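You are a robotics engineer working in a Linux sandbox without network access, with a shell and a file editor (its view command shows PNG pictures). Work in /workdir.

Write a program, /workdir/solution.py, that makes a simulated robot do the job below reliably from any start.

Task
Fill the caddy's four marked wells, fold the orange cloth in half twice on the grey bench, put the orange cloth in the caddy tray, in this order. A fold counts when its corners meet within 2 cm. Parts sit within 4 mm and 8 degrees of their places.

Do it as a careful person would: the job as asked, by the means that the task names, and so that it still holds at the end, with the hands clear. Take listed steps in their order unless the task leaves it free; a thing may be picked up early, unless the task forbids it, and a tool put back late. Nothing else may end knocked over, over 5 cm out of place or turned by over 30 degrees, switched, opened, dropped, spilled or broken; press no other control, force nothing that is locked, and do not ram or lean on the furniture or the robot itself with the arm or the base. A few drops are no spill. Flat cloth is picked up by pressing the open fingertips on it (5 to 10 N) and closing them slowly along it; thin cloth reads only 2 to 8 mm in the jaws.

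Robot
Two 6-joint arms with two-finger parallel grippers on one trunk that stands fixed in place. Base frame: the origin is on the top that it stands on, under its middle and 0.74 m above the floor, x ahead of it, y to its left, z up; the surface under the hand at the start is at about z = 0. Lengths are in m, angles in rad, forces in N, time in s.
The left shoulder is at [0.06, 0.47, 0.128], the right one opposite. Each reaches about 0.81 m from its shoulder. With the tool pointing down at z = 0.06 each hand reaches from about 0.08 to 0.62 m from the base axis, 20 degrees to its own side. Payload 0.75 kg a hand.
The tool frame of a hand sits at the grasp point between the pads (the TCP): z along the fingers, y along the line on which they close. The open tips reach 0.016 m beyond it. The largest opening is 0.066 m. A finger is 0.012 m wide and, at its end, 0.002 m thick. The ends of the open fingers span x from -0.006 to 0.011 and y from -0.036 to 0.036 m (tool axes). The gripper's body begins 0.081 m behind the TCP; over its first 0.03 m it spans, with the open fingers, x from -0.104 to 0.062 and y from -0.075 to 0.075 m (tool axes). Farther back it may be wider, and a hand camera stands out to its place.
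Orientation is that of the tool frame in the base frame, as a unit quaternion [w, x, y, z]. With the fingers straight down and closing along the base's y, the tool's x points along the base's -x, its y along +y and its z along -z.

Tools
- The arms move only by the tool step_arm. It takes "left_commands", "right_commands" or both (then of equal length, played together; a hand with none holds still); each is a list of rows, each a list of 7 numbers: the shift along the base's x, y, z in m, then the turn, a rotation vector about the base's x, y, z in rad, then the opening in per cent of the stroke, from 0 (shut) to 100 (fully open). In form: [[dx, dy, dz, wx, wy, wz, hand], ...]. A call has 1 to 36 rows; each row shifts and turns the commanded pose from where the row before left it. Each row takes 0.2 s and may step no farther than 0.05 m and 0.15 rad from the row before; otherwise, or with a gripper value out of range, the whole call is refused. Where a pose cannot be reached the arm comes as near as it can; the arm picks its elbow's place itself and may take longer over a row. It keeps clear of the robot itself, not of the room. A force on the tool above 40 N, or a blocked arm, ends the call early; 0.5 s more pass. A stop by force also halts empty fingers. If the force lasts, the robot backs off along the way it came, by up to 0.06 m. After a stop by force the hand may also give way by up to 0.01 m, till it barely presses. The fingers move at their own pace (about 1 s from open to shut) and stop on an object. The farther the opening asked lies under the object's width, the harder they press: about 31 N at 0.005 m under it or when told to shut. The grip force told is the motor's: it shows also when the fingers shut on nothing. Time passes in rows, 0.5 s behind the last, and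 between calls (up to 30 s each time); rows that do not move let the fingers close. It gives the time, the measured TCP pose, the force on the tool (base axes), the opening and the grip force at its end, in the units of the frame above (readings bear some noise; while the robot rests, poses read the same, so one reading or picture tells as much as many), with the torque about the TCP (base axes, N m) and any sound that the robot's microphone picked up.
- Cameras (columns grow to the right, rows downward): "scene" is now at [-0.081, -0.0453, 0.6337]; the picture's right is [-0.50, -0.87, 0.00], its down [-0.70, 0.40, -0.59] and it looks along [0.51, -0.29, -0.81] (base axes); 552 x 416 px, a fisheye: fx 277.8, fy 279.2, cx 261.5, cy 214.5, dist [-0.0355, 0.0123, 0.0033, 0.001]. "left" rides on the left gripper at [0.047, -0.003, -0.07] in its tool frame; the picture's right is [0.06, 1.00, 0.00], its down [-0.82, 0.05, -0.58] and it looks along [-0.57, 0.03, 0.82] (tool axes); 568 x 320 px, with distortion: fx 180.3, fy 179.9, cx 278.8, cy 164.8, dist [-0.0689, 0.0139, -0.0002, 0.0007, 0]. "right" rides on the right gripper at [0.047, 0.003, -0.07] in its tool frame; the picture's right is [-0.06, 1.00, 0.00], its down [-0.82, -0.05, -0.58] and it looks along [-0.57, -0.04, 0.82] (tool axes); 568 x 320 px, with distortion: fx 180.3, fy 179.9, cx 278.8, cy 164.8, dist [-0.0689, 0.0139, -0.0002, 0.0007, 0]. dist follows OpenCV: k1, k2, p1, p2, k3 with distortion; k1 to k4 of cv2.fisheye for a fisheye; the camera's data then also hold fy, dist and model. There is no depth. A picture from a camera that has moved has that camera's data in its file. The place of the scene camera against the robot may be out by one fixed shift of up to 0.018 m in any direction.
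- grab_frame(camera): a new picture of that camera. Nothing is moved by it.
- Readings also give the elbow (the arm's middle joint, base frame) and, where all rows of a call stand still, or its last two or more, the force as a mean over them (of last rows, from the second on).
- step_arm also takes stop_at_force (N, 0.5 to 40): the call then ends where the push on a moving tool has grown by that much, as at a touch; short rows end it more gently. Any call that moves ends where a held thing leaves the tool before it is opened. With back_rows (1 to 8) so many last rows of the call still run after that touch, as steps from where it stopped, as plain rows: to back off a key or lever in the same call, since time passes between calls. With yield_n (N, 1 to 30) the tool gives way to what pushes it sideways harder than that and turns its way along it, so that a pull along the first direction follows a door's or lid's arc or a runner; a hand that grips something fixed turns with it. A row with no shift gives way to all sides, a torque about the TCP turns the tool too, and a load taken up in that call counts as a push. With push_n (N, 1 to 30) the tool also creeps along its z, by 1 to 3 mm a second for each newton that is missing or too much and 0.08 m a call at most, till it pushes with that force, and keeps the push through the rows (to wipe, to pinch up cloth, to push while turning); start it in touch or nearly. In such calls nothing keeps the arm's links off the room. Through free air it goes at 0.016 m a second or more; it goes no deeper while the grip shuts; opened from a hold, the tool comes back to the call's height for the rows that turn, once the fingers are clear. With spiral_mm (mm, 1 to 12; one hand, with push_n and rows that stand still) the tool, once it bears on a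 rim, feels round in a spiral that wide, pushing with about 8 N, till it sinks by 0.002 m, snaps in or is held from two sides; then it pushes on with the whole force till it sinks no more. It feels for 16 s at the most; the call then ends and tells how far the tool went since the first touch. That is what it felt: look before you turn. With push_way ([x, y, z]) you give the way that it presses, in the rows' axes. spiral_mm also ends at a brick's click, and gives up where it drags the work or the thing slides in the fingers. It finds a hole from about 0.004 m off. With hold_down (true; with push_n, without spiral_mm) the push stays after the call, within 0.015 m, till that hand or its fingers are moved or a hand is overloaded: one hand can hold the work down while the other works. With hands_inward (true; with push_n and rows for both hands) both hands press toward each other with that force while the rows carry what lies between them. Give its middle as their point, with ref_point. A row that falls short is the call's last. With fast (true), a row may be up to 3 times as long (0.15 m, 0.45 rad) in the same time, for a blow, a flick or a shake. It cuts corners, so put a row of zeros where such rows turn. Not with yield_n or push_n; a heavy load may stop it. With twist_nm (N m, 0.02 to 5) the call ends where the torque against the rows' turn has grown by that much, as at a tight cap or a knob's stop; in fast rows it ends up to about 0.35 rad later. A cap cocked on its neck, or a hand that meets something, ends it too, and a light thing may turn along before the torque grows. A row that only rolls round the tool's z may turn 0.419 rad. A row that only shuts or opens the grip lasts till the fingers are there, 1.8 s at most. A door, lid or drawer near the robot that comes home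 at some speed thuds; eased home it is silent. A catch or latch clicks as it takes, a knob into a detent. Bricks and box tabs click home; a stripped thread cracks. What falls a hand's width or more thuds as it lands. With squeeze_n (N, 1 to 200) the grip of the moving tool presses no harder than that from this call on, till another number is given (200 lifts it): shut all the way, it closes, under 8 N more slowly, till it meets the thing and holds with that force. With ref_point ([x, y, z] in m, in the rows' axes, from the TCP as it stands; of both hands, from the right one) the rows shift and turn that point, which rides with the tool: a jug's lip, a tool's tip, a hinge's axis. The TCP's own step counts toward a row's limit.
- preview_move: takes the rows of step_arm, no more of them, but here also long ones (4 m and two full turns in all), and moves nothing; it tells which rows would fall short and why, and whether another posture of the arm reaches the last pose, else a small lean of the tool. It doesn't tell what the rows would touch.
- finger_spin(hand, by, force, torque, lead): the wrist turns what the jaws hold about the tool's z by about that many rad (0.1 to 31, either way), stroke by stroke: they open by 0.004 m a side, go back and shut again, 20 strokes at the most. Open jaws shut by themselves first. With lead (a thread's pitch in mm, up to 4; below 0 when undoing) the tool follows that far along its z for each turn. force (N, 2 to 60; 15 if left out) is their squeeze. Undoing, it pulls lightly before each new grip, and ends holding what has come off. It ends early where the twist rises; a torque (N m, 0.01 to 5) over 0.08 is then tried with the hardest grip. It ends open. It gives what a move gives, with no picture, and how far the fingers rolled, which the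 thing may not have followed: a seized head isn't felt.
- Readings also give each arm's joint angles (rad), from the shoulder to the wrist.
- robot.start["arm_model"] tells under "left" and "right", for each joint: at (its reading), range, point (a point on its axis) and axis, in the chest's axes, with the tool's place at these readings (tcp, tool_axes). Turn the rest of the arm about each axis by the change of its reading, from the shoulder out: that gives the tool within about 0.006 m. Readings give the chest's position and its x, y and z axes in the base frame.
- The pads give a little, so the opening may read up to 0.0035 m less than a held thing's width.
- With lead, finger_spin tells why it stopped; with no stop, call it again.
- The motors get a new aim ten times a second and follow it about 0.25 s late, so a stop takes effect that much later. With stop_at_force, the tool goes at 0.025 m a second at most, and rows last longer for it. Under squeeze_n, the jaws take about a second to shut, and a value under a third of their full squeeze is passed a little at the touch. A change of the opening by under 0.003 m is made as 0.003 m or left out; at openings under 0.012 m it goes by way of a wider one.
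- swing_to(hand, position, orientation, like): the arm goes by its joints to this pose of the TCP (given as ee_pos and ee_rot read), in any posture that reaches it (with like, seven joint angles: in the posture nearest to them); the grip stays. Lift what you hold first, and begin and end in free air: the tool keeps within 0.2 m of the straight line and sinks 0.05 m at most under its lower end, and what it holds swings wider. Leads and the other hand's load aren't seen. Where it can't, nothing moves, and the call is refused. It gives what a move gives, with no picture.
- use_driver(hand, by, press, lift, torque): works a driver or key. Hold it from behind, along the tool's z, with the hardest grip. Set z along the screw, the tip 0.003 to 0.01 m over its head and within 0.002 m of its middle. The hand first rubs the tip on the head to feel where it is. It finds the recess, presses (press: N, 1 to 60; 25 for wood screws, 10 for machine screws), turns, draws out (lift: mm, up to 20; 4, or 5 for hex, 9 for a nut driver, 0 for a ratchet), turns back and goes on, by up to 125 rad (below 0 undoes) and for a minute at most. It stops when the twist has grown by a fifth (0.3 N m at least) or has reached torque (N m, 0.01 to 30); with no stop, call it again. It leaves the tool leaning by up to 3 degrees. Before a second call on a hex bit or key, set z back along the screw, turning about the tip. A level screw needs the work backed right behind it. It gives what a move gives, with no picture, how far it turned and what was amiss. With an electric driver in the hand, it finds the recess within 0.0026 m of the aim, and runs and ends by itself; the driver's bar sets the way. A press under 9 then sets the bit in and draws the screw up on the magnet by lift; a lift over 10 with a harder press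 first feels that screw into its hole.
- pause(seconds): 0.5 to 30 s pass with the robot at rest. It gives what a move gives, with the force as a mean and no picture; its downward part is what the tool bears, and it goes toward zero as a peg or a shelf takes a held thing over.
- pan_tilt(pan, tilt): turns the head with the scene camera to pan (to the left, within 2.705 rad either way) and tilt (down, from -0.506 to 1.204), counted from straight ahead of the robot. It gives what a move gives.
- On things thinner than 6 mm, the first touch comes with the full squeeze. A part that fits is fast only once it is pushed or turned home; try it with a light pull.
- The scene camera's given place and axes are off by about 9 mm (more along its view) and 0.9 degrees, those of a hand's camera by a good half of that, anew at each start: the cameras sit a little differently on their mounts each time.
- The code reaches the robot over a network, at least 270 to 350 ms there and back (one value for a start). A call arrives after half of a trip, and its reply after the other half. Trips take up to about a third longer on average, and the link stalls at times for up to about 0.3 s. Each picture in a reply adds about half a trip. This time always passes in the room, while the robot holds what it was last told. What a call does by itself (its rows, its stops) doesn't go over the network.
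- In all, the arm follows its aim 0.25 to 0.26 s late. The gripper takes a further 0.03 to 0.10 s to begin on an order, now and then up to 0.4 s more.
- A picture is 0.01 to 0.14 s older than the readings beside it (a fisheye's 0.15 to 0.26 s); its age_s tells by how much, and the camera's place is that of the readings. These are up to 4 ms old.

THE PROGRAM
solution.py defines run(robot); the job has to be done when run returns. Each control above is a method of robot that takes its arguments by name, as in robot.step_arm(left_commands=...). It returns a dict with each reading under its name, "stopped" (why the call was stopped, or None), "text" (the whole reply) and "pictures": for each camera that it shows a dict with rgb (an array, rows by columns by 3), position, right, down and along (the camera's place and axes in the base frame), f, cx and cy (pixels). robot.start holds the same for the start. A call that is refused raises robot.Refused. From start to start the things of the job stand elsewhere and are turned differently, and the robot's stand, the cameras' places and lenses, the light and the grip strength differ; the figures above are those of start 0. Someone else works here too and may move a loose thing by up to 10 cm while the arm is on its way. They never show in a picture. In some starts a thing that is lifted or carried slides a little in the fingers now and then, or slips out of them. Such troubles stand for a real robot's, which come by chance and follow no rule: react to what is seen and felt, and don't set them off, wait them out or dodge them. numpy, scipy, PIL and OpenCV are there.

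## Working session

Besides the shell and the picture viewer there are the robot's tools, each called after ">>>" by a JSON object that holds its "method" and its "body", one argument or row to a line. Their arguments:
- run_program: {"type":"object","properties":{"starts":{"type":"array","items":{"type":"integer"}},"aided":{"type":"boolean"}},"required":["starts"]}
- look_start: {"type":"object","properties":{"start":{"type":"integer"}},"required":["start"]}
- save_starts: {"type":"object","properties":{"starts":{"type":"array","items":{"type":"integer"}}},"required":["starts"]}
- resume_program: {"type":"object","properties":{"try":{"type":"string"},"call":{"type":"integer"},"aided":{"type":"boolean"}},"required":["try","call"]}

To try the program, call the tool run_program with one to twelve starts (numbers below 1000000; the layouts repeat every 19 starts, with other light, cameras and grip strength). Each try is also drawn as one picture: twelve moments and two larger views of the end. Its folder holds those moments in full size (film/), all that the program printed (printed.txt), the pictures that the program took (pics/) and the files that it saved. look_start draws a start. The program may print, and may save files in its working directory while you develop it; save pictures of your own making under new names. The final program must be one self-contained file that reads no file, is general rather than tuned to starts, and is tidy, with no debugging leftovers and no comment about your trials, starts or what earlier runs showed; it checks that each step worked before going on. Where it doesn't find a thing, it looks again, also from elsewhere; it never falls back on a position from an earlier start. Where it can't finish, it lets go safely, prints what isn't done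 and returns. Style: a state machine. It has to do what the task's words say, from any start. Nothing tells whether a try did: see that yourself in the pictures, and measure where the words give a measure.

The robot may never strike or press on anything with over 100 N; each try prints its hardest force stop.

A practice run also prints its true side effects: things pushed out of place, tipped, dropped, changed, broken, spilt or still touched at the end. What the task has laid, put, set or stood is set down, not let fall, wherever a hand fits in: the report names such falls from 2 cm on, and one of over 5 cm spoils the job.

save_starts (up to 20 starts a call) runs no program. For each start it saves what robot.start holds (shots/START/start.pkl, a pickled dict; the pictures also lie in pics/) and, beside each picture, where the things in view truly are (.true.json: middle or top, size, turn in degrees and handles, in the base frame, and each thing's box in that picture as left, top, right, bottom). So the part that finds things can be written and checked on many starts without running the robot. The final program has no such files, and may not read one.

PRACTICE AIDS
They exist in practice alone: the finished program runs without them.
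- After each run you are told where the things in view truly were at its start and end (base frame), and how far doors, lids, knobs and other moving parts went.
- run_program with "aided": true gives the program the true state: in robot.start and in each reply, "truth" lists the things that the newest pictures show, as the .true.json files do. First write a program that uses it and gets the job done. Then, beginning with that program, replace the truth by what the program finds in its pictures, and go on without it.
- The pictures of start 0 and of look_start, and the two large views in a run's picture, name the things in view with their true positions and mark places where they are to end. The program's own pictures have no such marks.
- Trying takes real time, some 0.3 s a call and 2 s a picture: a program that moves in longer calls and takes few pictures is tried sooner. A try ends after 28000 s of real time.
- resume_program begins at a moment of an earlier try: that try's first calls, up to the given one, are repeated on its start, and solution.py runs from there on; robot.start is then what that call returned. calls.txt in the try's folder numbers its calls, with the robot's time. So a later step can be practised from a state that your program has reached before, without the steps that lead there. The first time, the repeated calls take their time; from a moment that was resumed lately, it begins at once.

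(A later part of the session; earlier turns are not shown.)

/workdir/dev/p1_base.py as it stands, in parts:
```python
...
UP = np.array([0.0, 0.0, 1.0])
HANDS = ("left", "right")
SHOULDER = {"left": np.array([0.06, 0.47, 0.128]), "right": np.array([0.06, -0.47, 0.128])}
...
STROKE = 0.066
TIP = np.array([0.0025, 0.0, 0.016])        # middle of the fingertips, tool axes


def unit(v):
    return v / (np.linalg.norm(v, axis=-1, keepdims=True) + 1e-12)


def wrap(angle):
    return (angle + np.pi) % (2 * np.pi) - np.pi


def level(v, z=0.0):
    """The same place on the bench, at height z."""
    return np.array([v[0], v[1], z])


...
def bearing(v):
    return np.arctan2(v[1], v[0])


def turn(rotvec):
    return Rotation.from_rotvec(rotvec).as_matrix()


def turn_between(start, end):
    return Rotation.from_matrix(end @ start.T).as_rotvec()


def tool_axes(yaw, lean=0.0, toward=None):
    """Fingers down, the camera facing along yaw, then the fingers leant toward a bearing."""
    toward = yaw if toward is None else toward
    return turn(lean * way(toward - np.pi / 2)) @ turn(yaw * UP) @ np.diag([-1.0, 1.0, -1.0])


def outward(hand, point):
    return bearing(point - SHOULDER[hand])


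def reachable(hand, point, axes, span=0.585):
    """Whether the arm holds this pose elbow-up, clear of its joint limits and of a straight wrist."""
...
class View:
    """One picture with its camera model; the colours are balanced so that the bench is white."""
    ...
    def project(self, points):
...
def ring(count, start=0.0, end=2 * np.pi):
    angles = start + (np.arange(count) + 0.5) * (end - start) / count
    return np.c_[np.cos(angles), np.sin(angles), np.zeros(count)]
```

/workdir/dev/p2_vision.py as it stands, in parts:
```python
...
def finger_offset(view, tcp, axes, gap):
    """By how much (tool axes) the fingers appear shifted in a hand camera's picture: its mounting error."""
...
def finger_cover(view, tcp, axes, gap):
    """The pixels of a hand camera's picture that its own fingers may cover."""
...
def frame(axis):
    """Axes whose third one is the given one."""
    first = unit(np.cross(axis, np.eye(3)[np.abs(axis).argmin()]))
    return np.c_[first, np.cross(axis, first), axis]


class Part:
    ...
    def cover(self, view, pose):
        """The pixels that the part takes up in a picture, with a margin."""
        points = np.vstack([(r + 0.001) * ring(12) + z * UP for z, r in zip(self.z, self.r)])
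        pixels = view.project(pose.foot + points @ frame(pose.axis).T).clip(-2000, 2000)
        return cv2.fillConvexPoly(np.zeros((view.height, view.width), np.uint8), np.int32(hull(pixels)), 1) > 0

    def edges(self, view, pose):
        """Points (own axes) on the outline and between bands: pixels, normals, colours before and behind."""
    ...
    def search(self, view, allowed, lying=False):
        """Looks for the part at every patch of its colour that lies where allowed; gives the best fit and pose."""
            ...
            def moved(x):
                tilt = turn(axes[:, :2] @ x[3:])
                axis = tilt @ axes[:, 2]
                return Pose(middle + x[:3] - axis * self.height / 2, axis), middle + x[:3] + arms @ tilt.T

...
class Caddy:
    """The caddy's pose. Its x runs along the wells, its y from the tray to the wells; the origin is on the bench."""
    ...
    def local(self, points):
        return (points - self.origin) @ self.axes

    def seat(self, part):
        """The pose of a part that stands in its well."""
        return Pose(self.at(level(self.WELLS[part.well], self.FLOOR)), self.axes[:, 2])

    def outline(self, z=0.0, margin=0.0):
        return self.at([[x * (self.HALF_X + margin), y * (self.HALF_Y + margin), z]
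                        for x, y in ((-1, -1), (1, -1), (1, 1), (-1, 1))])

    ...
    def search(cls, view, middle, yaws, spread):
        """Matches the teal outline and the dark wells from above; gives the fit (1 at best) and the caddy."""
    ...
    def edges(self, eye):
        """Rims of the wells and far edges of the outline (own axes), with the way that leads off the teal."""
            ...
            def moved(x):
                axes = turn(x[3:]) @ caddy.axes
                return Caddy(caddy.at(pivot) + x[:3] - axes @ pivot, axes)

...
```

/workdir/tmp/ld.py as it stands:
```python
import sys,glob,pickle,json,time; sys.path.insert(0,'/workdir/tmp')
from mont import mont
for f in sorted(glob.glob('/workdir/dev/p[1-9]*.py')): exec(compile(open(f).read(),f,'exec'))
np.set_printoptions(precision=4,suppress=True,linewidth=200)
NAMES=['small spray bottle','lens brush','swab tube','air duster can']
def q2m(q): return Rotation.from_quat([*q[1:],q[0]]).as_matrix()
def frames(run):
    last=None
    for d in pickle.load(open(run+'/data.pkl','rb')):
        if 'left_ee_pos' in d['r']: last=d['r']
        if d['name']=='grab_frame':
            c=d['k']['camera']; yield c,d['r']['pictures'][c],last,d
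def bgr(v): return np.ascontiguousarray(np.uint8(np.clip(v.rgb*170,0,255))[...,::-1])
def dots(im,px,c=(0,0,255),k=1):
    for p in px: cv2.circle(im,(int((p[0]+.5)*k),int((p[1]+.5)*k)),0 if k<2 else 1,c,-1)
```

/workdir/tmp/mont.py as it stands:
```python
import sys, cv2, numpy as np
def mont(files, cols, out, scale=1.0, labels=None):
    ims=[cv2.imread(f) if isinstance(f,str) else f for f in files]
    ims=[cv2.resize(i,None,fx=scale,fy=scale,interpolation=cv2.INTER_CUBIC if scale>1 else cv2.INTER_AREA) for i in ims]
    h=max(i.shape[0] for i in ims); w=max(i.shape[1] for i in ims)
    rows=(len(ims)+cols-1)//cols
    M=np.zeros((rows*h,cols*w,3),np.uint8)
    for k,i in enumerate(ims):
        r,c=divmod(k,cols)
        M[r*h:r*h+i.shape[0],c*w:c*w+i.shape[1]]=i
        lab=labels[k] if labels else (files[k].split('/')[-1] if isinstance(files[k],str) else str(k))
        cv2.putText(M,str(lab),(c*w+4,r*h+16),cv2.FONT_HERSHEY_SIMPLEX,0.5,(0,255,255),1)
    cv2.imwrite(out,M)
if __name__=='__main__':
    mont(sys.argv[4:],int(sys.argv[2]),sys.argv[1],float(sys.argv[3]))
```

```bash
cd /workdir; cat > dev/p3_arms.py <<'E'
# ---------------------------------------------------------------- the robot

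class Setback(Exception):
    """A step did not go as planned."""


class Arms:
    """Moves the soft arms to absolute poses, closing the loop on their readings, and takes pictures."""

    def __init__(self, robot):
        self.robot, self.reply = robot, robot.start
        self.pose, self.opening, self.mount, self.offsets = {}, {}, {}, {}
        self.take(robot.start)
        self.aim = dict(self.pose)
        for hand in HANDS:
            tcp, axes = self.pose[hand]
            view = View(robot.start["pictures"][hand])
            self.opening[hand] = STROKE if self.gap(hand) > 0.05 else 0.0
            self.mount[hand] = ((view.origin - tcp) @ axes, view.axes @ axes)
            self.offsets[hand] = [finger_offset(view, tcp, axes, self.gap(hand))]

    def take(self, reply):
        self.reply = reply
        for hand in HANDS:
            w, x, y, z = reply[hand + "_ee_rot"]
            self.pose[hand] = (np.array(reply[hand + "_ee_pos"], float), Rotation.from_quat([x, y, z, w]).as_matrix())

    def gap(self, hand):
        return self.reply[hand + "_finger_gap"]

    def squeeze(self, hand):
        return self.reply[hand + "_finger_force"]

    def point(self, hand, local):
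        tcp, axes = self.pose[hand]
        return tcp + axes @ local

    def play(self, rows, **options):
        """Plays rows of (shift, turn, opening in m); a stop that was not asked for is a setback."""
        for first in range(0, len(next(iter(rows.values()))), 36):
            commands = {hand + "_commands": [[*map(float, row[:6]), float(np.clip(100 * row[6] / STROKE, 0, 100))]
                                             for row in rows[hand][first:first + 36]] for hand in rows}
            self.take(self.robot.step_arm(**commands, **options))
            if self.reply["stopped"]:
                log("STOP", self.reply["stopped"])  #D
                self.aim.update({hand: self.pose[hand] for hand in rows})
                if "stop_at_force" in options:
                    return
                raise Setback(self.reply["stopped"])

    def move(self, paths, step=0.04, trust=0.5, rest=0, **options):
        """Runs each hand through its list of poses. The share trust of the present lag is taken to last."""
        rows = {hand: [] for hand in paths}
        for hand in paths:
            (aim, axes), (tcp, read) = self.aim[hand], self.pose[hand]
            self.aim[hand] = (aim + trust * (tcp - aim), turn(trust * turn_between(axes, read)) @ axes)
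        for goals in zip(*paths.values()):
            legs = {hand: np.r_[goal - self.aim[hand][0], turn_between(self.aim[hand][1], axes)]
                    for hand, (goal, axes) in zip(paths, goals)}
            count = 1 + int(max(max(np.linalg.norm(leg[:3]) / step, np.linalg.norm(leg[3:]) / 0.14)
                                for leg in legs.values()))
            for hand, goal in zip(paths, goals):
                rows[hand] += [np.r_[legs[hand] / count, self.opening[hand]]] * count
                self.aim[hand] = goal
        for hand in paths:
            rows[hand] += [np.r_[np.zeros(6), self.opening[hand]]] * rest
        self.play(rows, **options)
        for hand in paths: log("   move", hand, self.aim[hand][0], "lag", (1000 * (self.pose[hand][0] - self.aim[hand][0])).round(1), np.degrees(turn_between(self.aim[hand][1], self.pose[hand][1])).round(1), "F", self.reply[hand + "_wrist_force"], self.gap(hand), self.squeeze(hand))  #D

    def shift(self, shifts, step=0.04, **options):
        """Shifts the command of each hand by so much, whatever its lag."""
        self.move({hand: [(self.aim[hand][0] + by, self.aim[hand][1])] for hand, by in shifts.items()},
                  step=step, trust=0.0, **options)

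    def settle(self, goals, local, tolerance, tries=4):
        """Nudges the hands until the point local (tool axes) of each reads at its goal; gives the miss left."""
        for attempt in range(tries + 1):
            misses = {hand: goal - self.point(hand, local) for hand, goal in goals.items()}
            worst = max(np.linalg.norm(miss / tolerance) for miss in misses.values())
            log("   settle", [(1000 * m).round(1) for m in misses.values()])  #D
            if worst < 1 or attempt == tries:
                return max(np.linalg.norm(miss) for miss in misses.values())
            self.shift({hand: miss * min(1, 0.015 / np.linalg.norm(miss)) for hand, miss in misses.items()}, 0.008)

    def grip(self, openings, rows=1, **options):
        """Changes the openings over so many rows."""
        ramps = {hand: np.linspace(self.opening[hand], goal, rows + 1)[1:] for hand, goal in openings.items()}
        self.opening.update(openings)
        self.play({hand: [np.r_[np.zeros(6), opening] for opening in (*ramp, ramp[-1])]
                   for hand, ramp in ramps.items()}, **options)
        for hand in openings: log("   grip", hand, self.gap(hand), self.squeeze(hand))  #D

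    def look(self, camera):
        """A picture; that of a hand has its mounting error taken out and the fingers marked."""
        view = View(self.robot.grab_frame(camera=camera)["pictures"][camera])
        if camera in HANDS:
            place, facing = self.mount[camera]
            axes = Rotation.from_matrix(view.axes.T @ facing).as_matrix()
            tcp, offsets = view.origin - axes @ place, self.offsets[camera]
            self.pose[camera] = (tcp, axes)
            if len(offsets) < 3 and self.gap(camera) > STROKE - 0.001:
                offsets.append(finger_offset(view, tcp, axes, self.gap(camera)))
                log("offsets", offsets)  #D
            view.origin = view.origin - axes @ max(offsets, key=lambda offset: offset[1])[0]
            view.free = ~finger_cover(view, tcp, axes, self.gap(camera))
        return view

    def head(self, pan, tilt):
        self.take(self.robot.pan_tilt(pan=pan, tilt=tilt))


# ---------------------------------------------------------------- room for the hands

def hand_points(gap):
    """Points on the outside of a gripper with its camera (tool axes)."""
    sections = [(0.016, -0.002, 0.008, 0.002), (0.002, -0.008, 0.013, 0.007), (-0.012, -0.012, 0.016, 0.011),
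                (-0.026, -0.016, 0.019, 0.016), (-0.04, -0.02, 0.023, 0.021), (-0.053, -0.024, 0.03, 0.034),
                (-0.07, -0.024, 0.03, 0.04)]
    fingers = [[x, side * (gap / 2 + y), z] for z, back, front, thick in sections
               for x in (back, front) for y in (0, thick) for side in (-1, 1)]
    body = [[x, y, -0.085] for x in np.linspace(-0.104, 0.062, 8) for y in np.linspace(-0.075, 0.075, 7)
            if x > -0.05 or abs(y) < 0.03]
    camera = [[x, y, z] for x, z in ((0.035, -0.06), (0.05, -0.062), (0.066, -0.08)) for y in (-0.022, 0, 0.022)]
    return np.array(fingers + body + camera)


def clearance(points, obstacles):
    """Least distance of points from the bench's back wall and from obstacles, rows of (x, y, radius, top)."""
    beside = np.linalg.norm(points[:, None, :2] - obstacles[:, :2], axis=2) - obstacles[:, 2]
    above = points[:, 2:] - obstacles[:, 3]
    apart = np.where((beside > 0) & (above > 0), np.hypot(beside, above), np.maximum(beside, above))
    return min(apart.min(), WALL_X - points[:, 0].max())


def spin_of(hand, pose):
    """How far the hand is turned from having its camera on the shoulder's side."""
    return wrap(bearing(np.cross(pose[1][:, 1], UP)) - outward(hand, pose[0]))


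def route(hand, start, goal, points, obstacles, margin=0.025):
    """Poses up, across and down that keep points (tool axes) clear of the obstacles and the wrist within its roll."""
    stops = [start, goal]
    if abs(spin_of(hand, start) - spin_of(hand, goal)) > 2.2:
        middle = (start[0] + goal[0]) / 2
        stops.insert(1, (middle, tool_axes(outward(hand, middle), 0.3)))
    sweep = np.vstack([a[0] + t * (b[0] - a[0]) + points @ (turn(t * turn_between(a[1], b[1])) @ a[1]).T
                       for a, b in zip(stops, stops[1:]) for t in np.linspace(0, 1, 14)])
    lift = max(0.0, margin - sweep[:, 2].min())
    for obstacle in obstacles[obstacles[:, 3] < TALL]:
        near = np.linalg.norm(sweep[:, :2] - obstacle[:2], axis=1) < obstacle[2] + margin
        lift = max(lift, obstacle[3] + margin - sweep[near, 2].min(initial=1.0))
    return [(point + lift * UP, axes) for point, axes in stops] + [goal]

E
cat > dev/p4_parts.py <<'E'
# ---------------------------------------------------------------- planning a part's move

Move = namedtuple("Move", "cost part hand pick place goal")
PAD = np.array([0.003, 0.0, 0.0])           # middle of the pads, tool axes


def grasp_at(part, pose, axes):
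    """The TCP that has the pads on a part; on a lying one the tips stay off the bench."""
    tcp = pose.foot + part.grip * pose.axis - axes @ PAD
    return tcp + UP * max(0.0, 0.021 - tcp[2])


def grasp_cost(hand, part, pose, axes, obstacles):
    """Lower for more room round the hand and a more natural posture; infinite where it cannot be done."""
    tcp = grasp_at(part, pose, axes)
    if not (reachable(hand, tcp, axes) and reachable(hand, tcp + 0.1 * UP, axes)):
        return np.inf
    points = tcp + hand_points(part.width + 0.02) @ axes.T
    room = min(clearance(points, obstacles), 0.01 + points[:, 2].min())
    if room < 0.003:
        return np.inf
    strain = 0 if reachable(hand, tcp, axes, 0.555) else 0.5
    return max(0.0, 0.025 - room) ** 2 / 1e-4 + 0.4 * spin_of(hand, (tcp, axes)) ** 2 + strain


def best_grasp(hand, part, pose, lean, obstacles):
    """The cheapest tool axes that hold the part as they would hold a standing one with that lean."""
    if pose.axis[2] > 0.7:
        options = [tool_axes(outward(hand, pose.foot) + spin, lean) for spin in np.arange(-2.4, 2.5, 0.2)]
    else:
        options = [tool_axes(bearing(pose.axis), lean - np.pi / 2)]
    near = obstacles[np.linalg.norm(obstacles[:, :2] - pose.foot[:2], axis=1) < 0.22 + obstacles[:, 2]]
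    near = np.vstack([near, POLE])
    return min(((grasp_cost(hand, part, pose, axes, near), axes) for axes in options), key=lambda option: option[0])


def plan_move(part, pose, goals, hands, leans, obstacles):
    """The cheapest way to take a part from its pose to one of the goals."""
    best = Move(np.inf, part, None, None, None, None)
    for hand in hands:
        for lean in leans:
            cost, pick = best_grasp(hand, part, pose, lean, obstacles)
            cost += 3 * (lean - leans[0]) ** 2
            for goal in goals:
                if cost < best.cost:
                    more, place = best_grasp(hand, part, goal, lean, obstacles)
                    if cost + more < best.cost:
                        best = Move(cost + more, part, hand, pick, place, goal)
    return best


def footprint(part, pose):
    """The part as obstacles."""
    spots = pose.foot + pose.axis * np.linspace(0, part.height, 5)[:, None]
    return np.c_[spots[:, :2], np.full(5, part.radius), spots[:, 2] + part.radius * (1 - pose.axis[2])]

E
cat > dev/p8_job.py <<'E'
# ---------------------------------------------------------------- the job

PARK = {"left": (np.array([0.22, 0.5, 0.25]), tool_axes(0.0)), "right": (np.array([0.25, -0.47, 0.25]), tool_axes(0.0))}


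class Job:
    """A state machine: each state does one step, checks it and returns the state that follows."""

    def __init__(self, robot):
        self.arms = Arms(robot)
        self.caddy = None
        self.parts = {}                 # where each part was last seen
        self.seated = set()
        self.move = None                # the move under way
        self.held = None                # pose of the held part in tool axes
        self.clutter = np.zeros((0, 4))

    # ------------------------------------------------------------ shared steps

    def obstacles(self, but=None):
        rows = [POLE, self.clutter] + [footprint(part, pose) for part, pose in self.parts.items() if part is not but]
        if self.caddy is not None:
            corners = self.caddy.outline(margin=-0.004)
            for a, b in zip(corners, np.roll(corners, 1, axis=0)):
                rows += [[[*spot[:2], 0.004, Caddy.TOP]] for spot in np.linspace(a, b, 12)]
        return np.vstack(rows)

    def travel(self, hand, goal, load=None, but=None, step=0.045):
        """Takes a hand, with the points of its load (tool axes), to a pose over whatever stands between."""
        points = hand_points(self.arms.opening[hand])
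        points = points if load is None else np.vstack([points, load])
        self.arms.move({hand: route(hand, self.arms.pose[hand], goal, points, self.obstacles(but))}, step)

    def park(self):
        arms, paths = self.arms, {}
        for hand in HANDS:
            tcp, axes = arms.pose[hand]
            if np.linalg.norm(tcp - PARK[hand][0]) > 0.04:
                start = (level(tcp, max(tcp[2], 0.2)), axes)
                poses = route(hand, start, PARK[hand], hand_points(STROKE), self.obstacles())
                paths[hand] = [start] + poses + poses[-1:] * (4 - len(poses))
        if paths:
            arms.move(paths, 0.048)

    def find_caddy(self, view):
        """Looks for the caddy in the scene picture, first where it was last seen."""
        if self.caddy is None:
            middle, yaws, spread = np.array([0.38, -0.1, 0.0]), np.arange(0, 6.28, 0.17), 0.33
        else:
            middle, yaws, spread = self.caddy.origin, bearing(self.caddy.axes[:, 0]) + np.arange(-1, 1.1, 0.17), 0.15
        score, caddy = Caddy.search(view, middle, yaws, spread)
        if score < 0.5:
            raise Setback("the caddy is not in sight")
        return Caddy.search(view, caddy.origin, bearing(caddy.axes[:, 0]) + np.arange(-0.15, 0.16, 0.03), 0.02)[1]

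    # ------------------------------------------------------------ filling the wells

    def survey(self):
        self.park()
        self.arms.head(0.0, 1.0)
        view = self.arms.look("scene")
        self.caddy = self.find_caddy(view)
        for part in PARTS:
            if part in self.seated:
                self.parts[part] = self.caddy.seat(part)
                continue
            score, pose = part.search(view, lambda spot: 0.0 < spot[0] < WALL_X and abs(spot[1]) < 0.55)
            log("survey", part.name, score, pose)  #D
            if score < 0.45:
                raise Setback(f"the {part.name} is not in sight")
            self.parts[part] = pose
        return self.choose_part if len(self.seated) < len(PARTS) else None

    def plan_for(self, part):
        pose, obstacles = self.parts[part], self.obstacles(part)
        return plan_move(part, pose, [self.caddy.seat(part)], ["right"], (0.2, 0.1, 0.0, 0.3, 0.4, 0.5, 0.6, 0.7), obstacles)

    def choose_part(self):
        """Takes the far wells first, so that the hand camera has the empty ones under it."""
        waiting = sorted((part for part in PARTS if part not in self.seated),
                         key=lambda part: -np.linalg.norm(self.caddy.seat(part).foot - SHOULDER["right"]))
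        best = None
        for rank, part in enumerate(waiting):
            if best is None or best.cost > 1.5 * rank:
                move = self.plan_for(part)
                log("plan", part.name, move.cost)  #D
                move = move._replace(cost=move.cost + 1.5 * rank)
                best = move if best is None or move.cost < best.cost else best
        if not np.isfinite(best.cost):
            raise Setback("no part can be reached")
        self.move = best
        return self.approach_part

    def see_part(self, view, part, spread):
        """Finds a loose part in a hand camera's picture near where it was last seen."""
        last = self.parts[part]
        score, pose = part.search(view, lambda spot: np.linalg.norm(level(spot - last.foot)) < spread)
        if score < 0.4:
            log("see_part score", score)  #D
            return None
        share, pose = part.fit(view, pose, lambda p: np.r_[p.axis[:2] / 0.05, p.foot[2] / 0.012])
        log("see_part", part.name, score, share, pose)  #D
        return pose if share > 0.45 else None

    def approach_part(self):
        """Looks at the part from above and from beside it, and plans anew if it has been moved."""
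        _, part, hand, axes, _, _ = self.move
        arms = self.arms
        arms.opening[hand] = STROKE
        for rise, spread, allowed in ((0.085, 0.16, 0.045), (0.04, 0.12, 0.012)):
            last = self.parts[part]
            tcp = grasp_at(part, Pose(last.foot, UP), axes) + rise * UP
            if rise > 0.05:
                self.travel(hand, (tcp, axes))
            else:
                arms.move({hand: [(level(tcp, arms.pose[hand][0][2]), axes), (tcp, axes)]}, 0.02, trust=1.0)
            pose = self.see_part(arms.look(hand), part, spread)
            if pose is None:
                return self.survey
            self.parts[part] = pose
            if np.linalg.norm(level(pose.foot - last.foot)) > allowed:
                arms.shift({hand: 0.04 * UP})
                return self.choose_part
        return self.grip_part

    def grip_part(self):
        _, part, hand, axes, _, _ = self.move
        arms, pose = self.arms, self.parts[part]
        tcp = grasp_at(part, pose, axes)
        arms.opening[hand] = min(STROKE, part.width + 0.02)
        arms.move({hand: [(level(tcp, arms.pose[hand][0][2]), axes), (tcp, axes)]}, 0.015, trust=1.0)
        arms.settle({hand: tcp}, np.zeros(3), np.array([0.0015, 0.0015, 0.003]))
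        tcp, read = arms.pose[hand]
        self.held = Pose((pose.foot - tcp) @ read * [1, 0, 1], unit(pose.axis @ read * [1, 0, 1]))
        arms.grip({hand: part.width + 0.004})
        arms.grip({hand: 0.0})
        if abs(arms.gap(hand) - part.width) > 0.006:
            raise Setback(f"the {part.name} is not in the fingers")
        return self.carry_part

    def held_pose(self):
        tcp, axes = self.arms.pose[self.move.hand]
        return Pose(tcp + axes @ self.held.foot, axes @ self.held.axis)

    def see_held(self, view):
        """Measures how the part sits in the fingers, where it may have slid or turned."""
        part, (tcp, axes) = self.move.part, self.arms.pose[self.move.hand]
        last = self.held_pose()
        pivot = tcp + axes @ PAD
        up = (pivot - last.foot) @ last.axis

        def prior(pose):
            off = (pose.foot + up * pose.axis - last.foot - up * last.axis) @ axes
            return np.r_[off / [0.004, 0.0015, 0.008], (pose.axis - last.axis) @ axes / [0.08, 0.04, 0.08]]

        best = part.fit(view, last, prior, (6, 4, 3, 2))
        for slid, turned in ((0.007, 0), (0, 0.15), (0, -0.15), (0.015, 0), (0.01, 0.3), (0.01, -0.3), (-0.007, 0)):
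            if best[0] < 0.55:
                axis = turn(turned * axes[:, 1]) @ last.axis
                guess = Pose(last.foot + up * last.axis - (up + slid) * axis, axis)
                best = max(best, part.fit(view, guess, prior, (10, 6, 3, 2)), key=lambda fit: fit[0])
        share, pose = best
        log("see_held", round(share, 2), (1000 * self.held.foot).round(1), "->", (1000 * (pose.foot - tcp) @ axes).round(1), np.degrees(pose.axis @ axes).round(1))  #D
        draw(view, part.edges(view, pose)[1])  #D
        if share > 0.35:
            self.held = Pose((pose.foot - tcp) @ axes, pose.axis @ axes)
        return self.held_pose()

    def holding_at(self, foot, axis, axes):
        """The tool pose near these axes that puts the held part's foot and axis there."""
        axes = turn(np.cross(axes @ self.held.axis, axis)) @ axes
        return foot - axes @ self.held.foot, axes

    def carry_part(self):
        _, part, hand, _, axes, goal = self.move
        arms = self.arms
        arms.shift({hand: 0.05 * UP}, 0.015)
        self.see_held(arms.look(hand))
        load = self.held.foot + part.radius * ring(8) @ frame(self.held.axis).T
        self.travel(hand, self.holding_at(goal.foot + 0.075 * UP, goal.axis, axes), load, part, 0.03)
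        return self.align_part

    def see_caddy(self, view, first):
        """Fits the caddy in a hand camera's picture, leaving out what the parts in its wells cover."""
        caddy = self.caddy
        if first:
            yaws = bearing(caddy.axes[:, 0]) + np.arange(-0.6, 0.61, 0.05)
            score, caddy = Caddy.search(view, caddy.origin, yaws, 0.13)
            log("caddy search", score)  #D
            if score < 0.15:
                raise Setback("the caddy is not under the hand")
        for part in self.seated:
            view.free &= ~part.cover(view, caddy.seat(part))
        count, caddy = caddy.fit(view, 0.06 if first else 0.015, (10, 7, 5, 3, 2) if first else (6, 4, 2))
        log("see_caddy", count, caddy.origin, np.degrees(caddy.axes[:2, 2]).round(1))  #D
        draw(view, view.project(caddy.at(caddy.edges(caddy.local(view.origin))[0])), True)  #D
        if count < 25:
            raise Setback("the wells cannot be made out")
        self.caddy = caddy
        self.parts.update({part: caddy.seat(part) for part in self.seated})

    def align_part(self):
        """Sees the part and its well in the same picture and brings the foot just over the rim."""
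        part, hand, arms = self.move.part, self.move.hand, self.arms
        for look, height in enumerate((0.016, 0.005, 0.004, 0.004, 0.004, 0.004, 0.004)):
            view = arms.look(hand)
            pose = self.see_held(view)
            view.free &= ~part.cover(view, pose)
            self.see_caddy(view, look == 0)
            mouth, up = self.caddy.at(Caddy.WELLS[part.well]), self.caddy.axes[:, 2]
            miss, lean = (pose.foot - mouth) @ self.caddy.axes, np.linalg.norm(np.cross(pose.axis, up))
            log("ALIGN", look, (1000 * miss).round(1), np.degrees(lean).round(1))  #D
            if np.linalg.norm(miss[:2]) < 0.001 and miss[2] < 0.008 and lean < 0.06:
                return self.seat_part
            if lean > 0.03 or look == 0:
                arms.move({hand: [self.holding_at(mouth + (height + 0.006) * up, up, arms.pose[hand][1])]}, 0.015, trust=1.0)
            arms.settle({hand: mouth + height * up}, self.held.foot, np.array([0.0006, 0.0006, 0.003]) * (3 if look == 0 else 1), 5)
        return self.seat_part

    def seat_part(self):
        part, hand, arms = self.move.part, self.move.hand, self.arms
        mouth, up = self.caddy.at(Caddy.WELLS[part.well]), self.caddy.axes[:, 2]
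        for depth in (0.0, 0.003, 0.007, 0.015, 0.024):
            arms.settle({hand: mouth - depth * up}, self.held.foot, np.array([0.001, 0.001, 0.002]), 1)
        arms.settle({hand: mouth - 0.024 * up}, self.held.foot, np.array([0.003, 0.003, 0.002]), 2)
        arms.grip({hand: part.width + 0.012})
        arms.shift({hand: 0.08 * UP}, 0.02)
        self.seated.add(part)
        self.parts[part] = self.caddy.seat(part)
        return self.survey

    def run(self):
        state = self.start_state() if hasattr(self, "start_state") else self.survey
        while state:
            log("== STATE", state.__name__, self.arms.reply["t"], self.move and self.move.part.name)  #D
            try:
                state = state()
            except Setback as setback:
                log("SETBACK", setback)  #D
                return


def run(robot):
    robot = Spy(robot)  #D
    Job(robot).run()
E
cat > dev/p7_dbg.py <<'E'
import time, pickle  #D
np.set_printoptions(precision=4, suppress=True, linewidth=220)  #D
DBG = dict(n=0, file=None, truth=None, count=0)  #D
def log(*a):  #D
    DBG["file"] = DBG["file"] or open("log.txt", "w")  #D
    print(f"#{DBG['n']}", *a, file=DBG["file"], flush=True)  #D
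def draw(view, pixels, save=False, colour=(0, 255, 255), k=2):  #D
    if not hasattr(view, "im"): view.im = cv2.resize(np.uint8(np.clip(view.rgb * 170, 0, 255))[..., ::-1].copy(), None, fx=k, fy=k, interpolation=cv2.INTER_CUBIC)  #D
    for p in np.clip(pixels, -999, 999): cv2.circle(view.im, (int((p[0] + .5) * k), int((p[1] + .5) * k)), 1, colour, -1)  #D
    cv2.imwrite(f"d{DBG['n']:04d}.jpg", view.im)  #D
def keep(name, image): cv2.imwrite(f"{name}{DBG['n']:04d}.jpg", image)  #D
class Spy:  #D
    def __init__(s, robot): s.r, s.start, s.Refused, s.f = robot, robot.start, robot.Refused, open("data.pkl", "wb"); DBG["truth"] = robot.start.get("truth")  #D
    def __getattr__(s, name):  #D
        def call(**k):  #D
            r = getattr(s.r, name)(**k); DBG["n"] += 1  #D
            if r.get("truth"): DBG["truth"] = r["truth"]  #D
            q = {a: v for a, v in r.items() if a not in ("text", "pictures")}; q["pictures"] = {c: {a: v for a, v in p.items() if a != "rgb"} for c, p in (r.get("pictures") or {}).items()}  #D
            pickle.dump(dict(n=DBG["n"], name=name, k=k, r=q), s.f); s.f.flush()  #D
            return r  #D
        return call  #D
E
python - <<'E'
s=open('/workdir/dev/p1_base.py').read()
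s=s.replace('''TIP = np.array([0.0025, 0.0, 0.016])        # middle of the fingertips, tool axes
''','''TIP = np.array([0.003, 0.0, 0.016])         # middle of the fingertips, tool axes
WALL_X, TALL = 0.72, 0.5
POLE = np.array([[0.0, 0.0, 0.045, TALL]])  # the head's pole as an obstacle: x, y, radius, top
''')
open('/workdir/dev/p1_base.py','w').write(s)
E
cat > dev/build.sh <<'E'
#!/bin/bash
# build.sh [final]
cd /workdir
if [ "$1" = final ]; then for f in dev/p[1-9]_*.py; do case $f in *dbg*) continue;; esac; grep -v '  #D$' $f; [ $f != dev/p8_job.py ] && echo; done > solution.py
else for f in dev/p[1-9]_*.py $1; do cat $f; echo; done > solution.py; fi
python -c "import solution" && wc -l solution.py
E
chmod +x dev/build.sh; dev/build.sh
cat > tmp/t4.py <<'E'
exec(open('/workdir/tmp/ld.py').read())
def log(*a): pass
for i in range(19):
    T=json.load(open(f'shots/{i}/pics/000_scene.true.json')); T={t['name']:t for t in (T if isinstance(T,list) else T['things'])}
    j=Job.__new__(Job); j.caddy=Caddy(level(T['teal caddy']['centre']),turn(np.radians(T['teal caddy']['yaw'])*UP)); j.seated=set(); j.clutter=np.zeros((0,4))
    j.parts={p:Pose(level(T[n]['centre']),UP) for p,n in zip(PARTS,NAMES)}; t=time.time()
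    print(i,end=': ')
    for k in range(4):
        try: j.choose_part()
        except Setback: print('FAIL',end=' '); break
        m=j.move; print(m.part.name[:5],'%.1f l%.1f s%.1f/%.1f'%(m.cost,np.arccos(-m.pick[2,2]),spin_of('right',(j.parts[m.part].foot,m.pick)),spin_of('right',(m.goal.foot,m.place))),end=' | ')
        j.seated.add(m.part); j.parts[m.part]=m.goal
    print(round(time.time()-t,1))
E
python tmp/t4.py
```

```text
1012 solution.py
0: air d 0.3 l0.1 s0.4/0.2 | swab  1.8 l0.3 s0.0/0.4 | lens  2.2 l0.3 s0.0/0.8 | spray 1.3 l0.1 s0.0/1.0 | 2.9
1: spray 1.1 l0.3 s0.0/-0.2 | swab  2.5 l0.2 s0.0/-0.6 | air d 1.9 l0.3 s0.0/0.6 | lens  2.4 l0.2 s0.0/0.8 | 1.9
2: spray 1.2 l0.4 s0.0/0.6 | swab  2.8 l0.5 s0.8/-0.6 | air d 1.9 l0.3 s0.0/0.6 | FAIL 1.8
3: air d 0.2 l0.2 s0.0/-0.2 | lens  2.1 l0.4 s-0.8/-0.2 | spray 2.9 l0.2 s0.0/1.2 | FAIL 1.5
4: spray 1.3 l0.5 s0.0/-0.2 | lens  2.7 l0.3 s1.0/0.6 | air d 1.7 l0.1 s0.0/0.0 | FAIL 2.1
5: spray 1.0 l0.3 s0.0/-0.2 | lens  2.2 l0.4 s0.0/0.6 | air d 1.7 l0.2 s0.0/0.0 | FAIL 0.9
6: spray 2.6 l0.4 s0.0/-0.2 | lens  2.1 l0.3 s0.0/0.6 | air d 1.7 l0.2 s0.0/0.0 | swab  3.1 l0.1 s0.0/1.0 | 2.7
7: air d 0.3 l0.1 s0.0/0.0 | swab  1.8 l0.2 s0.2/0.8 | lens  2.1 l0.3 s0.0/0.4 | FAIL 2.1
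8: spray 1.0 l0.1 s0.0/-0.4 | lens  2.0 l0.2 s0.0/0.6 | air d 1.7 l0.2 s0.0/-0.2 | swab  3.1 l0.1 s0.0/1.0 | 2.7
9: spray 1.0 l0.1 s0.0/-0.4 | lens  2.2 l0.3 s0.0/0.6 | swab  1.8 l0.3 s0.0/0.4 | air d 5.2 l0.5 s0.0/0.6 | 2.1
10: air d 0.3 l0.1 s0.2/0.4 | lens  2.3 l0.5 s0.0/-1.0 | swab  3.4 l0.1 s-0.6/0.4 | FAIL 1.9
11: spray 1.1 l0.3 s0.0/-0.2 | swab  2.6 l0.1 s0.0/-0.6 | air d 2.7 l0.1 s0.0/0.8 | FAIL 1.3
12: spray 3.2 l0.7 s0.8/0.0 | lens  2.5 l0.4 s-0.2/0.4 | air d 1.9 l0.4 s0.0/-0.2 | FAIL 1.2
13: spray 1.4 l0.6 s0.0/-0.8 | lens  2.1 l0.1 s0.0/0.8 | air d 1.7 l0.3 s0.0/0.0 | swab  2.9 l0.0 s-1.2/1.0 | 2.4
14: spray 1.4 l0.4 s0.4/0.4 | lens  2.6 l0.7 s0.0/0.4 | air d 1.7 l0.2 s0.0/-0.2 | FAIL 1.1
15: spray 0.9 l0.2 s0.0/0.0 | lens  2.3 l0.2 s0.0/1.0 | air d 1.8 l0.2 s0.0/0.2 | swab  2.5 l0.0 s0.0/1.2 | 3.5
16: spray 1.0 l0.2 s0.0/-0.4 | lens  2.2 l0.2 s-0.4/0.6 | air d 1.7 l0.1 s0.0/0.0 | swab  8.9 l0.3 s-0.2/-2.0 | 2.0
17: spray 1.2 l0.5 s0.0/0.6 | swab  2.8 l0.4 s0.8/-0.6 | air d 1.9 l0.3 s0.0/0.6 | FAIL 1.2
18: spray 0.9 l0.2 s0.0/0.0 | lens  2.3 l0.2 s0.0/1.0 | air d 1.8 l0.2 s0.0/0.2 | swab  2.4 l0.0 s0.0/1.2 | 3.7
```

```bash
cd /workdir; sed -i 's/1\.5 \* rank/8 * rank/g' dev/p8_job.py; python tmp/t4.py
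```

```text
0: air d 0.3 l0.1 s0.4/0.2 | swab  1.8 l0.3 s0.0/0.4 | lens  2.2 l0.3 s0.0/0.8 | spray 1.3 l0.1 s0.0/1.0 | 2.1
1: spray 1.1 l0.3 s0.0/-0.2 | lens  2.8 l0.4 s-1.0/0.4 | swab  1.8 l0.3 s0.0/0.4 | air d 0.4 l0.3 s0.0/0.6 | 1.4
2: spray 1.2 l0.4 s0.0/0.6 | lens  2.9 l0.7 s-0.8/0.4 | swab  2.2 l0.3 s1.0/0.4 | air d 0.4 l0.3 s0.0/0.6 | 1.5
3: air d 0.2 l0.2 s0.0/-0.2 | swab  2.5 l0.7 s0.0/0.8 | lens  2.5 l0.0 s0.0/1.0 | spray 1.4 l0.2 s0.0/1.2 | 1.5
4: spray 1.3 l0.5 s0.0/-0.2 | lens  2.7 l0.3 s1.0/0.6 | swab  2.1 l0.3 s0.8/0.4 | air d 0.4 l0.2 s0.0/0.6 | 1.6
5: spray 1.0 l0.3 s0.0/-0.2 | lens  2.2 l0.4 s0.0/0.6 | swab  2.9 l0.7 s0.0/0.6 | air d 0.5 l0.1 s0.0/0.8 | 1.0
6: spray 2.6 l0.4 s0.0/-0.2 | lens  2.1 l0.3 s0.0/0.6 | swab  1.9 l0.3 s0.0/0.4 | air d 0.5 l0.1 s0.0/0.8 | 2.1
7: air d 0.3 l0.1 s0.0/0.0 | swab  1.8 l0.2 s0.2/0.8 | lens  2.1 l0.3 s0.0/0.4 | FAIL 1.7
8: spray 1.0 l0.1 s0.0/-0.4 | lens  2.0 l0.2 s0.0/0.6 | swab  1.8 l0.2 s0.0/0.4 | air d 0.4 l0.2 s0.0/0.6 | 1.7
9: spray 1.0 l0.1 s0.0/-0.4 | lens  2.2 l0.3 s0.0/0.6 | swab  1.8 l0.3 s0.0/0.4 | air d 5.2 l0.5 s0.0/0.6 | 1.6
10: air d 0.3 l0.1 s0.2/0.4 | swab  3.4 l0.1 s-0.6/0.4 | lens  2.0 l0.2 s0.0/0.0 | FAIL 1.5
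11: spray 1.1 l0.3 s0.0/-0.2 | swab  9.1 l0.1 s0.0/-0.6 | air d 9.2 l0.1 s0.0/0.8 | FAIL 1.4
12: spray 3.2 l0.7 s0.8/0.0 | lens  2.5 l0.4 s-0.2/0.4 | swab  5.2 l0.7 s-0.6/0.8 | air d 0.5 l0.4 s0.0/0.6 | 0.7
13: spray 1.4 l0.6 s0.0/-0.8 | lens  2.1 l0.1 s0.0/0.8 | swab  2.2 l0.4 s0.8/0.4 | air d 0.6 l0.3 s0.0/0.8 | 1.4
14: spray 1.4 l0.4 s0.4/0.4 | lens  2.6 l0.7 s0.0/0.4 | swab  2.2 l0.6 s0.0/0.8 | air d 0.4 l0.3 s0.0/0.4 | 0.9
15: spray 0.9 l0.2 s0.0/0.0 | lens  2.3 l0.2 s0.0/1.0 | swab  3.6 l0.0 s0.0/1.2 | air d 0.6 l0.2 s0.0/1.0 | 2.0
16: spray 1.0 l0.2 s0.0/-0.4 | lens  2.2 l0.2 s-0.4/0.6 | swab  2.7 l0.4 s-0.8/0.4 | air d 0.4 l0.3 s0.0/0.6 | 1.5
17: spray 1.2 l0.5 s0.0/0.6 | swab  9.3 l0.4 s0.8/-0.6 | air d 8.4 l0.3 s0.0/0.6 | FAIL 1.3
18: spray 0.9 l0.2 s0.0/0.0 | lens  2.3 l0.2 s0.0/1.0 | swab  2.0 l0.2 s0.0/0.8 | air d 0.6 l0.2 s0.0/1.0 | 2.3
```

```bash
cd /workdir; dev/build.sh
```

```text
1012 solution.py
```

>>> {"method": "run_program", "body": {
  "starts": [0,1,8,15],
  "aided": true
}}

```text
start 0: the program ran to its end; ended at 146 s after 99 calls; force stops 0; side effects: kit bottle is still touched; picture: runs/009_start0/film.png
truly, at the start (base frame, m): teal caddy middle [0.366, -0.29, 0.014], turned 100.0 degrees; small spray bottle middle [0.309, -0.127, 0.05], turned 103.0 degrees; lens brush middle [0.147, -0.05, 0.048], turned -56.0 degrees; swab tube middle [0.412, -0.039, 0.04], turned 85.0 degrees; air duster can middle [0.234, -0.057, 0.05], turned -129.0 degrees; orange cloth middle [0.376, 0.066, 0.02], its own corners [[0.321, 0.141, 0.009], [0.358, 0.075, 0.003], [0.33, 0.041, 0.01], [0.476, 0.121, 0.001]], 26% lying open; grey bench top [0.341, -0.125, 0.0], turned -90.0 degrees; caddy tray top [0.393, -0.285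, 0.004], turned 100.0 degrees; grey panel meter middle [0.406, -0.46, 0.021], turned -90.0 degrees; white panel meter middle [0.326, -0.46, 0.021], turned -90.0 degrees; black panel meter middle [0.246, -0.46, 0.021], turned -90.0 degrees; red mushroom head middle [0.364, -0.538, 0.013], turned -90.0 degrees; black pointer knob middle [0.298, -0.538, 0.01], turned -90.0 degrees; yellow stop collar middle [0.441, -0.543, 0.005], turned -90.0 degrees; blue pointer knob middle [0.237, -0.538, 0.01], turned -90.0 degrees; yellow patch lead middle [0.326, 0.334, 0.003]
truly, at the end (base frame, m): teal caddy middle [0.366, -0.29, 0.014], turned 100.0 degrees; small spray bottle middle [0.283, -0.381, 0.083], turned 138.0 degrees; lens brush middle [0.273, -0.333, 0.052], turned -57.0 degrees; swab tube middle [0.266, -0.286, 0.044], turned 97.0 degrees; air duster can middle [0.258, -0.235, 0.054], turned 167.0 degrees; orange cloth middle [0.376, 0.066, 0.02], its own corners [[0.321, 0.141, 0.009], [0.358, 0.075, 0.003], [0.33, 0.041, 0.01], [0.476, 0.121, 0.001]], 26% lying open; grey bench top [0.341, -0.125, 0.0], turned -90.0 degrees; caddy tray top [0.393, -0.285, 0.004], turned 100.0 degrees; black panel meter middle [0.246, -0.46, 0.021], turned -90.0 degrees; white panel meter middle [0.326, -0.46, 0.021], turned -90.0 degrees; grey panel meter middle [0.406, -0.46, 0.021], turned -90.0 degrees; black pointer knob middle [0.298, -0.538, 0.01], turned -90.0 degrees; blue pointer knob middle [0.237, -0.538, 0.01], turned -90.0 degrees; purple network plug middle [0.217, 0.469, 0.007], turned 0.0 degrees; purple network plug middle [0.259, 0.469, 0.007], turned 0.0 degrees; green network plug middle [0.217, 0.551, 0.007], turned 180.0 degrees

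start 1: the program ran to its end; ended at 685 s after 300 calls; force stops 0; side effects: kit bottle is still touched; picture: runs/009_start1/film.png
truly, at the start (base frame, m): teal caddy middle [0.331, -0.209, 0.014], turned -90.0 degrees; small spray bottle middle [0.506, -0.073, 0.05], turned 97.0 degrees; lens brush middle [0.165, 0.079, 0.048], turned -91.0 degrees; swab tube middle [0.363, 0.021, 0.04], turned -113.0 degrees; air duster can middle [0.18, -0.006, 0.05], turned 16.0 degrees; orange cloth middle [0.342, 0.165, 0.018], its own corners [[0.298, 0.245, 0.008], [0.333, 0.169, 0.001], [0.292, 0.124, 0.022], [0.395, 0.254, 0.001]], 27% lying open; grey bench top [0.341, -0.025, 0.0], turned -90.0 degrees; caddy tray top [0.303, -0.209, 0.004], turned -90.0 degrees; white panel meter middle [0.326, -0.36, 0.021], turned -90.0 degrees; black panel meter middle [0.246, -0.36, 0.021], turned -90.0 degrees; grey panel meter middle [0.406, -0.36, 0.021], turned -90.0 degrees; red mushroom head middle [0.364, -0.438, 0.013], turned -90.0 degrees; black pointer knob middle [0.298, -0.438, 0.01], turned -90.0 degrees; blue pointer knob middle [0.237, -0.438, 0.01], turned -90.0 degrees; yellow stop collar middle [0.441, -0.443, 0.005], turned -90.0 degrees; yellow patch lead middle [0.326, 0.434, 0.003]
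truly, at the end (base frame, m): teal caddy middle [0.331, -0.209, 0.014], turned -90.0 degrees; small spray bottle middle [0.462, -0.14, 0.137], turned 85.0 degrees; lens brush middle [0.165, 0.079, 0.048], turned -91.0 degrees; swab tube middle [0.363, 0.021, 0.04], turned -113.0 degrees; air duster can middle [0.18, -0.006, 0.05], turned 16.0 degrees; orange cloth middle [0.342, 0.165, 0.018], its own corners [[0.298, 0.245, 0.008], [0.333, 0.169, 0.001], [0.292, 0.124, 0.022], [0.395, 0.254, 0.001]], 27% lying open; grey bench top [0.341, -0.025, 0.0], turned -90.0 degrees; caddy tray top [0.303, -0.209, 0.004], turned -90.0 degrees; grey panel meter middle [0.406, -0.36, 0.021], turned -90.0 degrees; purple network plug middle [0.217, 0.569, 0.007], turned 0.0 degrees; purple patch lead middle [0.238, 0.434, 0.003]; purple network plug middle [0.259, 0.569, 0.007], turned 0.0 degrees; yellow network plug middle [0.305, 0.569, 0.007], turned 0.0 degrees; yellow patch lead middle [0.326, 0.434, 0.003]; white panel meter middle [0.326, -0.36, 0.021], turned -90.0 degrees; yellow network plug middle [0.347, 0.569, 0.007], turned 0.0 degrees

start 8: the program ran to its end; ended at 184 s after 127 calls; force stops 0; side effects: kit duster is still touched; picture: runs/009_start8/film.png
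truly, at the start (base frame, m): teal caddy middle [0.395, -0.206, 0.014], turned -97.0 degrees; small spray bottle middle [0.299, -0.041, 0.05], turned 88.0 degrees; lens brush middle [0.39, 0.0, 0.048], turned -51.0 degrees; swab tube middle [0.166, 0.062, 0.04], turned -85.0 degrees; air duster can middle [0.127, -0.084, 0.05], turned -85.0 degrees; orange cloth middle [0.338, 0.104, 0.019], its own corners [[0.278, 0.169, 0.011], [0.325, 0.106, 0.003], [0.297, 0.051, 0.008], [0.402, 0.195, 0.001]], 28% lying open; grey bench top [0.341, -0.025, 0.0], turned -90.0 degrees; caddy tray top [0.368, -0.203, 0.004], turned -97.0 degrees; white panel meter middle [0.326, -0.36, 0.021], turned -90.0 degrees; black panel meter middle [0.246, -0.36, 0.021], turned -90.0 degrees; grey panel meter middle [0.406, -0.36, 0.021], turned -90.0 degrees; yellow patch lead middle [0.325, 0.434, 0.003]; red mushroom head middle [0.364, -0.438, 0.013], turned -90.0 degrees; purple patch lead middle [0.237, 0.434, 0.003]; black pointer knob middle [0.298, -0.438, 0.01], turned -90.0 degrees; blue pointer knob middle [0.237, -0.438, 0.01], turned -90.0 degrees
truly, at the end (base frame, m): teal caddy middle [0.395, -0.206, 0.014], turned -97.0 degrees; small spray bottle middle [0.502, -0.145, 0.054], turned 41.0 degrees; lens brush middle [0.495, -0.193, 0.052], turned -34.0 degrees; swab tube middle [0.49, -0.238, 0.044], turned -114.0 degrees; air duster can middle [0.483, -0.29, 0.099], turned -108.0 degrees; orange cloth middle [0.338, 0.104, 0.019], its own corners [[0.278, 0.169, 0.011], [0.325, 0.106, 0.003], [0.297, 0.051, 0.008], [0.402, 0.195, 0.001]], 28% lying open; grey bench top [0.341, -0.025, 0.0], turned -90.0 degrees; caddy tray top [0.368, -0.203, 0.004], turned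 -97.0 degrees; grey panel meter middle [0.406, -0.36, 0.021], turned -90.0 degrees; yellow stop collar middle [0.441, -0.443, 0.005], turned -90.0 degrees; white panel meter middle [0.326, -0.36, 0.021], turned -90.0 degrees; red mushroom head middle [0.364, -0.438, 0.013], turned -90.0 degrees; black pointer knob middle [0.298, -0.438, 0.01], turned -90.0 degrees; purple network plug middle [0.217, 0.57, 0.007], turned 0.0 degrees; black panel meter middle [0.246, -0.36, 0.021], turned -90.0 degrees; purple network plug middle [0.259, 0.57, 0.007], turned 0.0 degrees

start 15: the program ran to its end; ended at 26 s after 15 calls; force stops 0; side effects: kit bottle is still touched; picture: runs/009_start15/film.png
truly, at the start (base frame, m): teal caddy middle [0.395, -0.271, 0.014], turned -77.0 degrees; small spray bottle middle [0.394, -0.099, 0.05], turned 68.0 degrees; lens brush middle [0.18, -0.262, 0.048], turned 64.0 degrees; swab tube middle [0.214, -0.124, 0.04], turned 91.0 degrees; air duster can middle [0.206, -0.189, 0.05], turned 176.0 degrees; orange cloth middle [0.371, 0.09, 0.018], its own corners [[0.28, 0.131, 0.017], [0.322, 0.093, 0.001], [0.361, 0.042, 0.017], [0.425, 0.198, 0.001]], 32% lying open; grey bench top [0.341, -0.125, 0.0], turned -90.0 degrees; caddy tray top [0.368, -0.277, 0.004], turned -77.0 degrees; yellow network plug middle [0.347, 0.469, 0.007], turned 0.0 degrees; yellow network plug middle [0.305, 0.469, 0.007], turned 0.0 degrees; red network plug middle [0.347, 0.551, 0.007], turned -180.0 degrees; patch chart middle [0.615, 0.51, 0.133], turned -90.0 degrees; red network plug middle [0.305, 0.551, 0.007], turned -180.0 degrees; white panel meter middle [0.326, -0.46, 0.021], turned -90.0 degrees; purple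 network plug middle [0.259, 0.469, 0.007], turned 0.0 degrees; black panel meter middle [0.246, -0.46, 0.021], turned -90.0 degrees
truly, at the end (base frame, m): teal caddy middle [0.395, -0.271, 0.014], turned -77.0 degrees; small spray bottle middle [0.488, -0.158, 0.137], turned 56.0 degrees; lens brush middle [0.18, -0.262, 0.048], turned 64.0 degrees; swab tube middle [0.214, -0.124, 0.04], turned 91.0 degrees; air duster can middle [0.206, -0.189, 0.05], turned 176.0 degrees; orange cloth middle [0.371, 0.09, 0.018], its own corners [[0.28, 0.131, 0.017], [0.322, 0.093, 0.001], [0.361, 0.042, 0.017], [0.425, 0.198, 0.001]], 32% lying open; grey bench top [0.341, -0.125, 0.0], turned -90.0 degrees; caddy tray top [0.368, -0.277, 0.004], turned -77.0 degrees; purple network plug middle [0.217, 0.469, 0.007], turned 0.0 degrees; purple network plug middle [0.259, 0.469, 0.007], turned 0.0 degrees; green network plug middle [0.217, 0.551, 0.007], turned 180.0 degrees; green network plug middle [0.259, 0.551, 0.007], turned 180.0 degrees; yellow network plug middle [0.305, 0.469, 0.007], turned 0.0 degrees; red network plug middle [0.305, 0.551, 0.007], turned -180.0 degrees; yellow network plug middle [0.347, 0.469, 0.007], turned 0.0 degrees; red network plug middle [0.347, 0.551, 0.007], turned -180.0 degrees
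```

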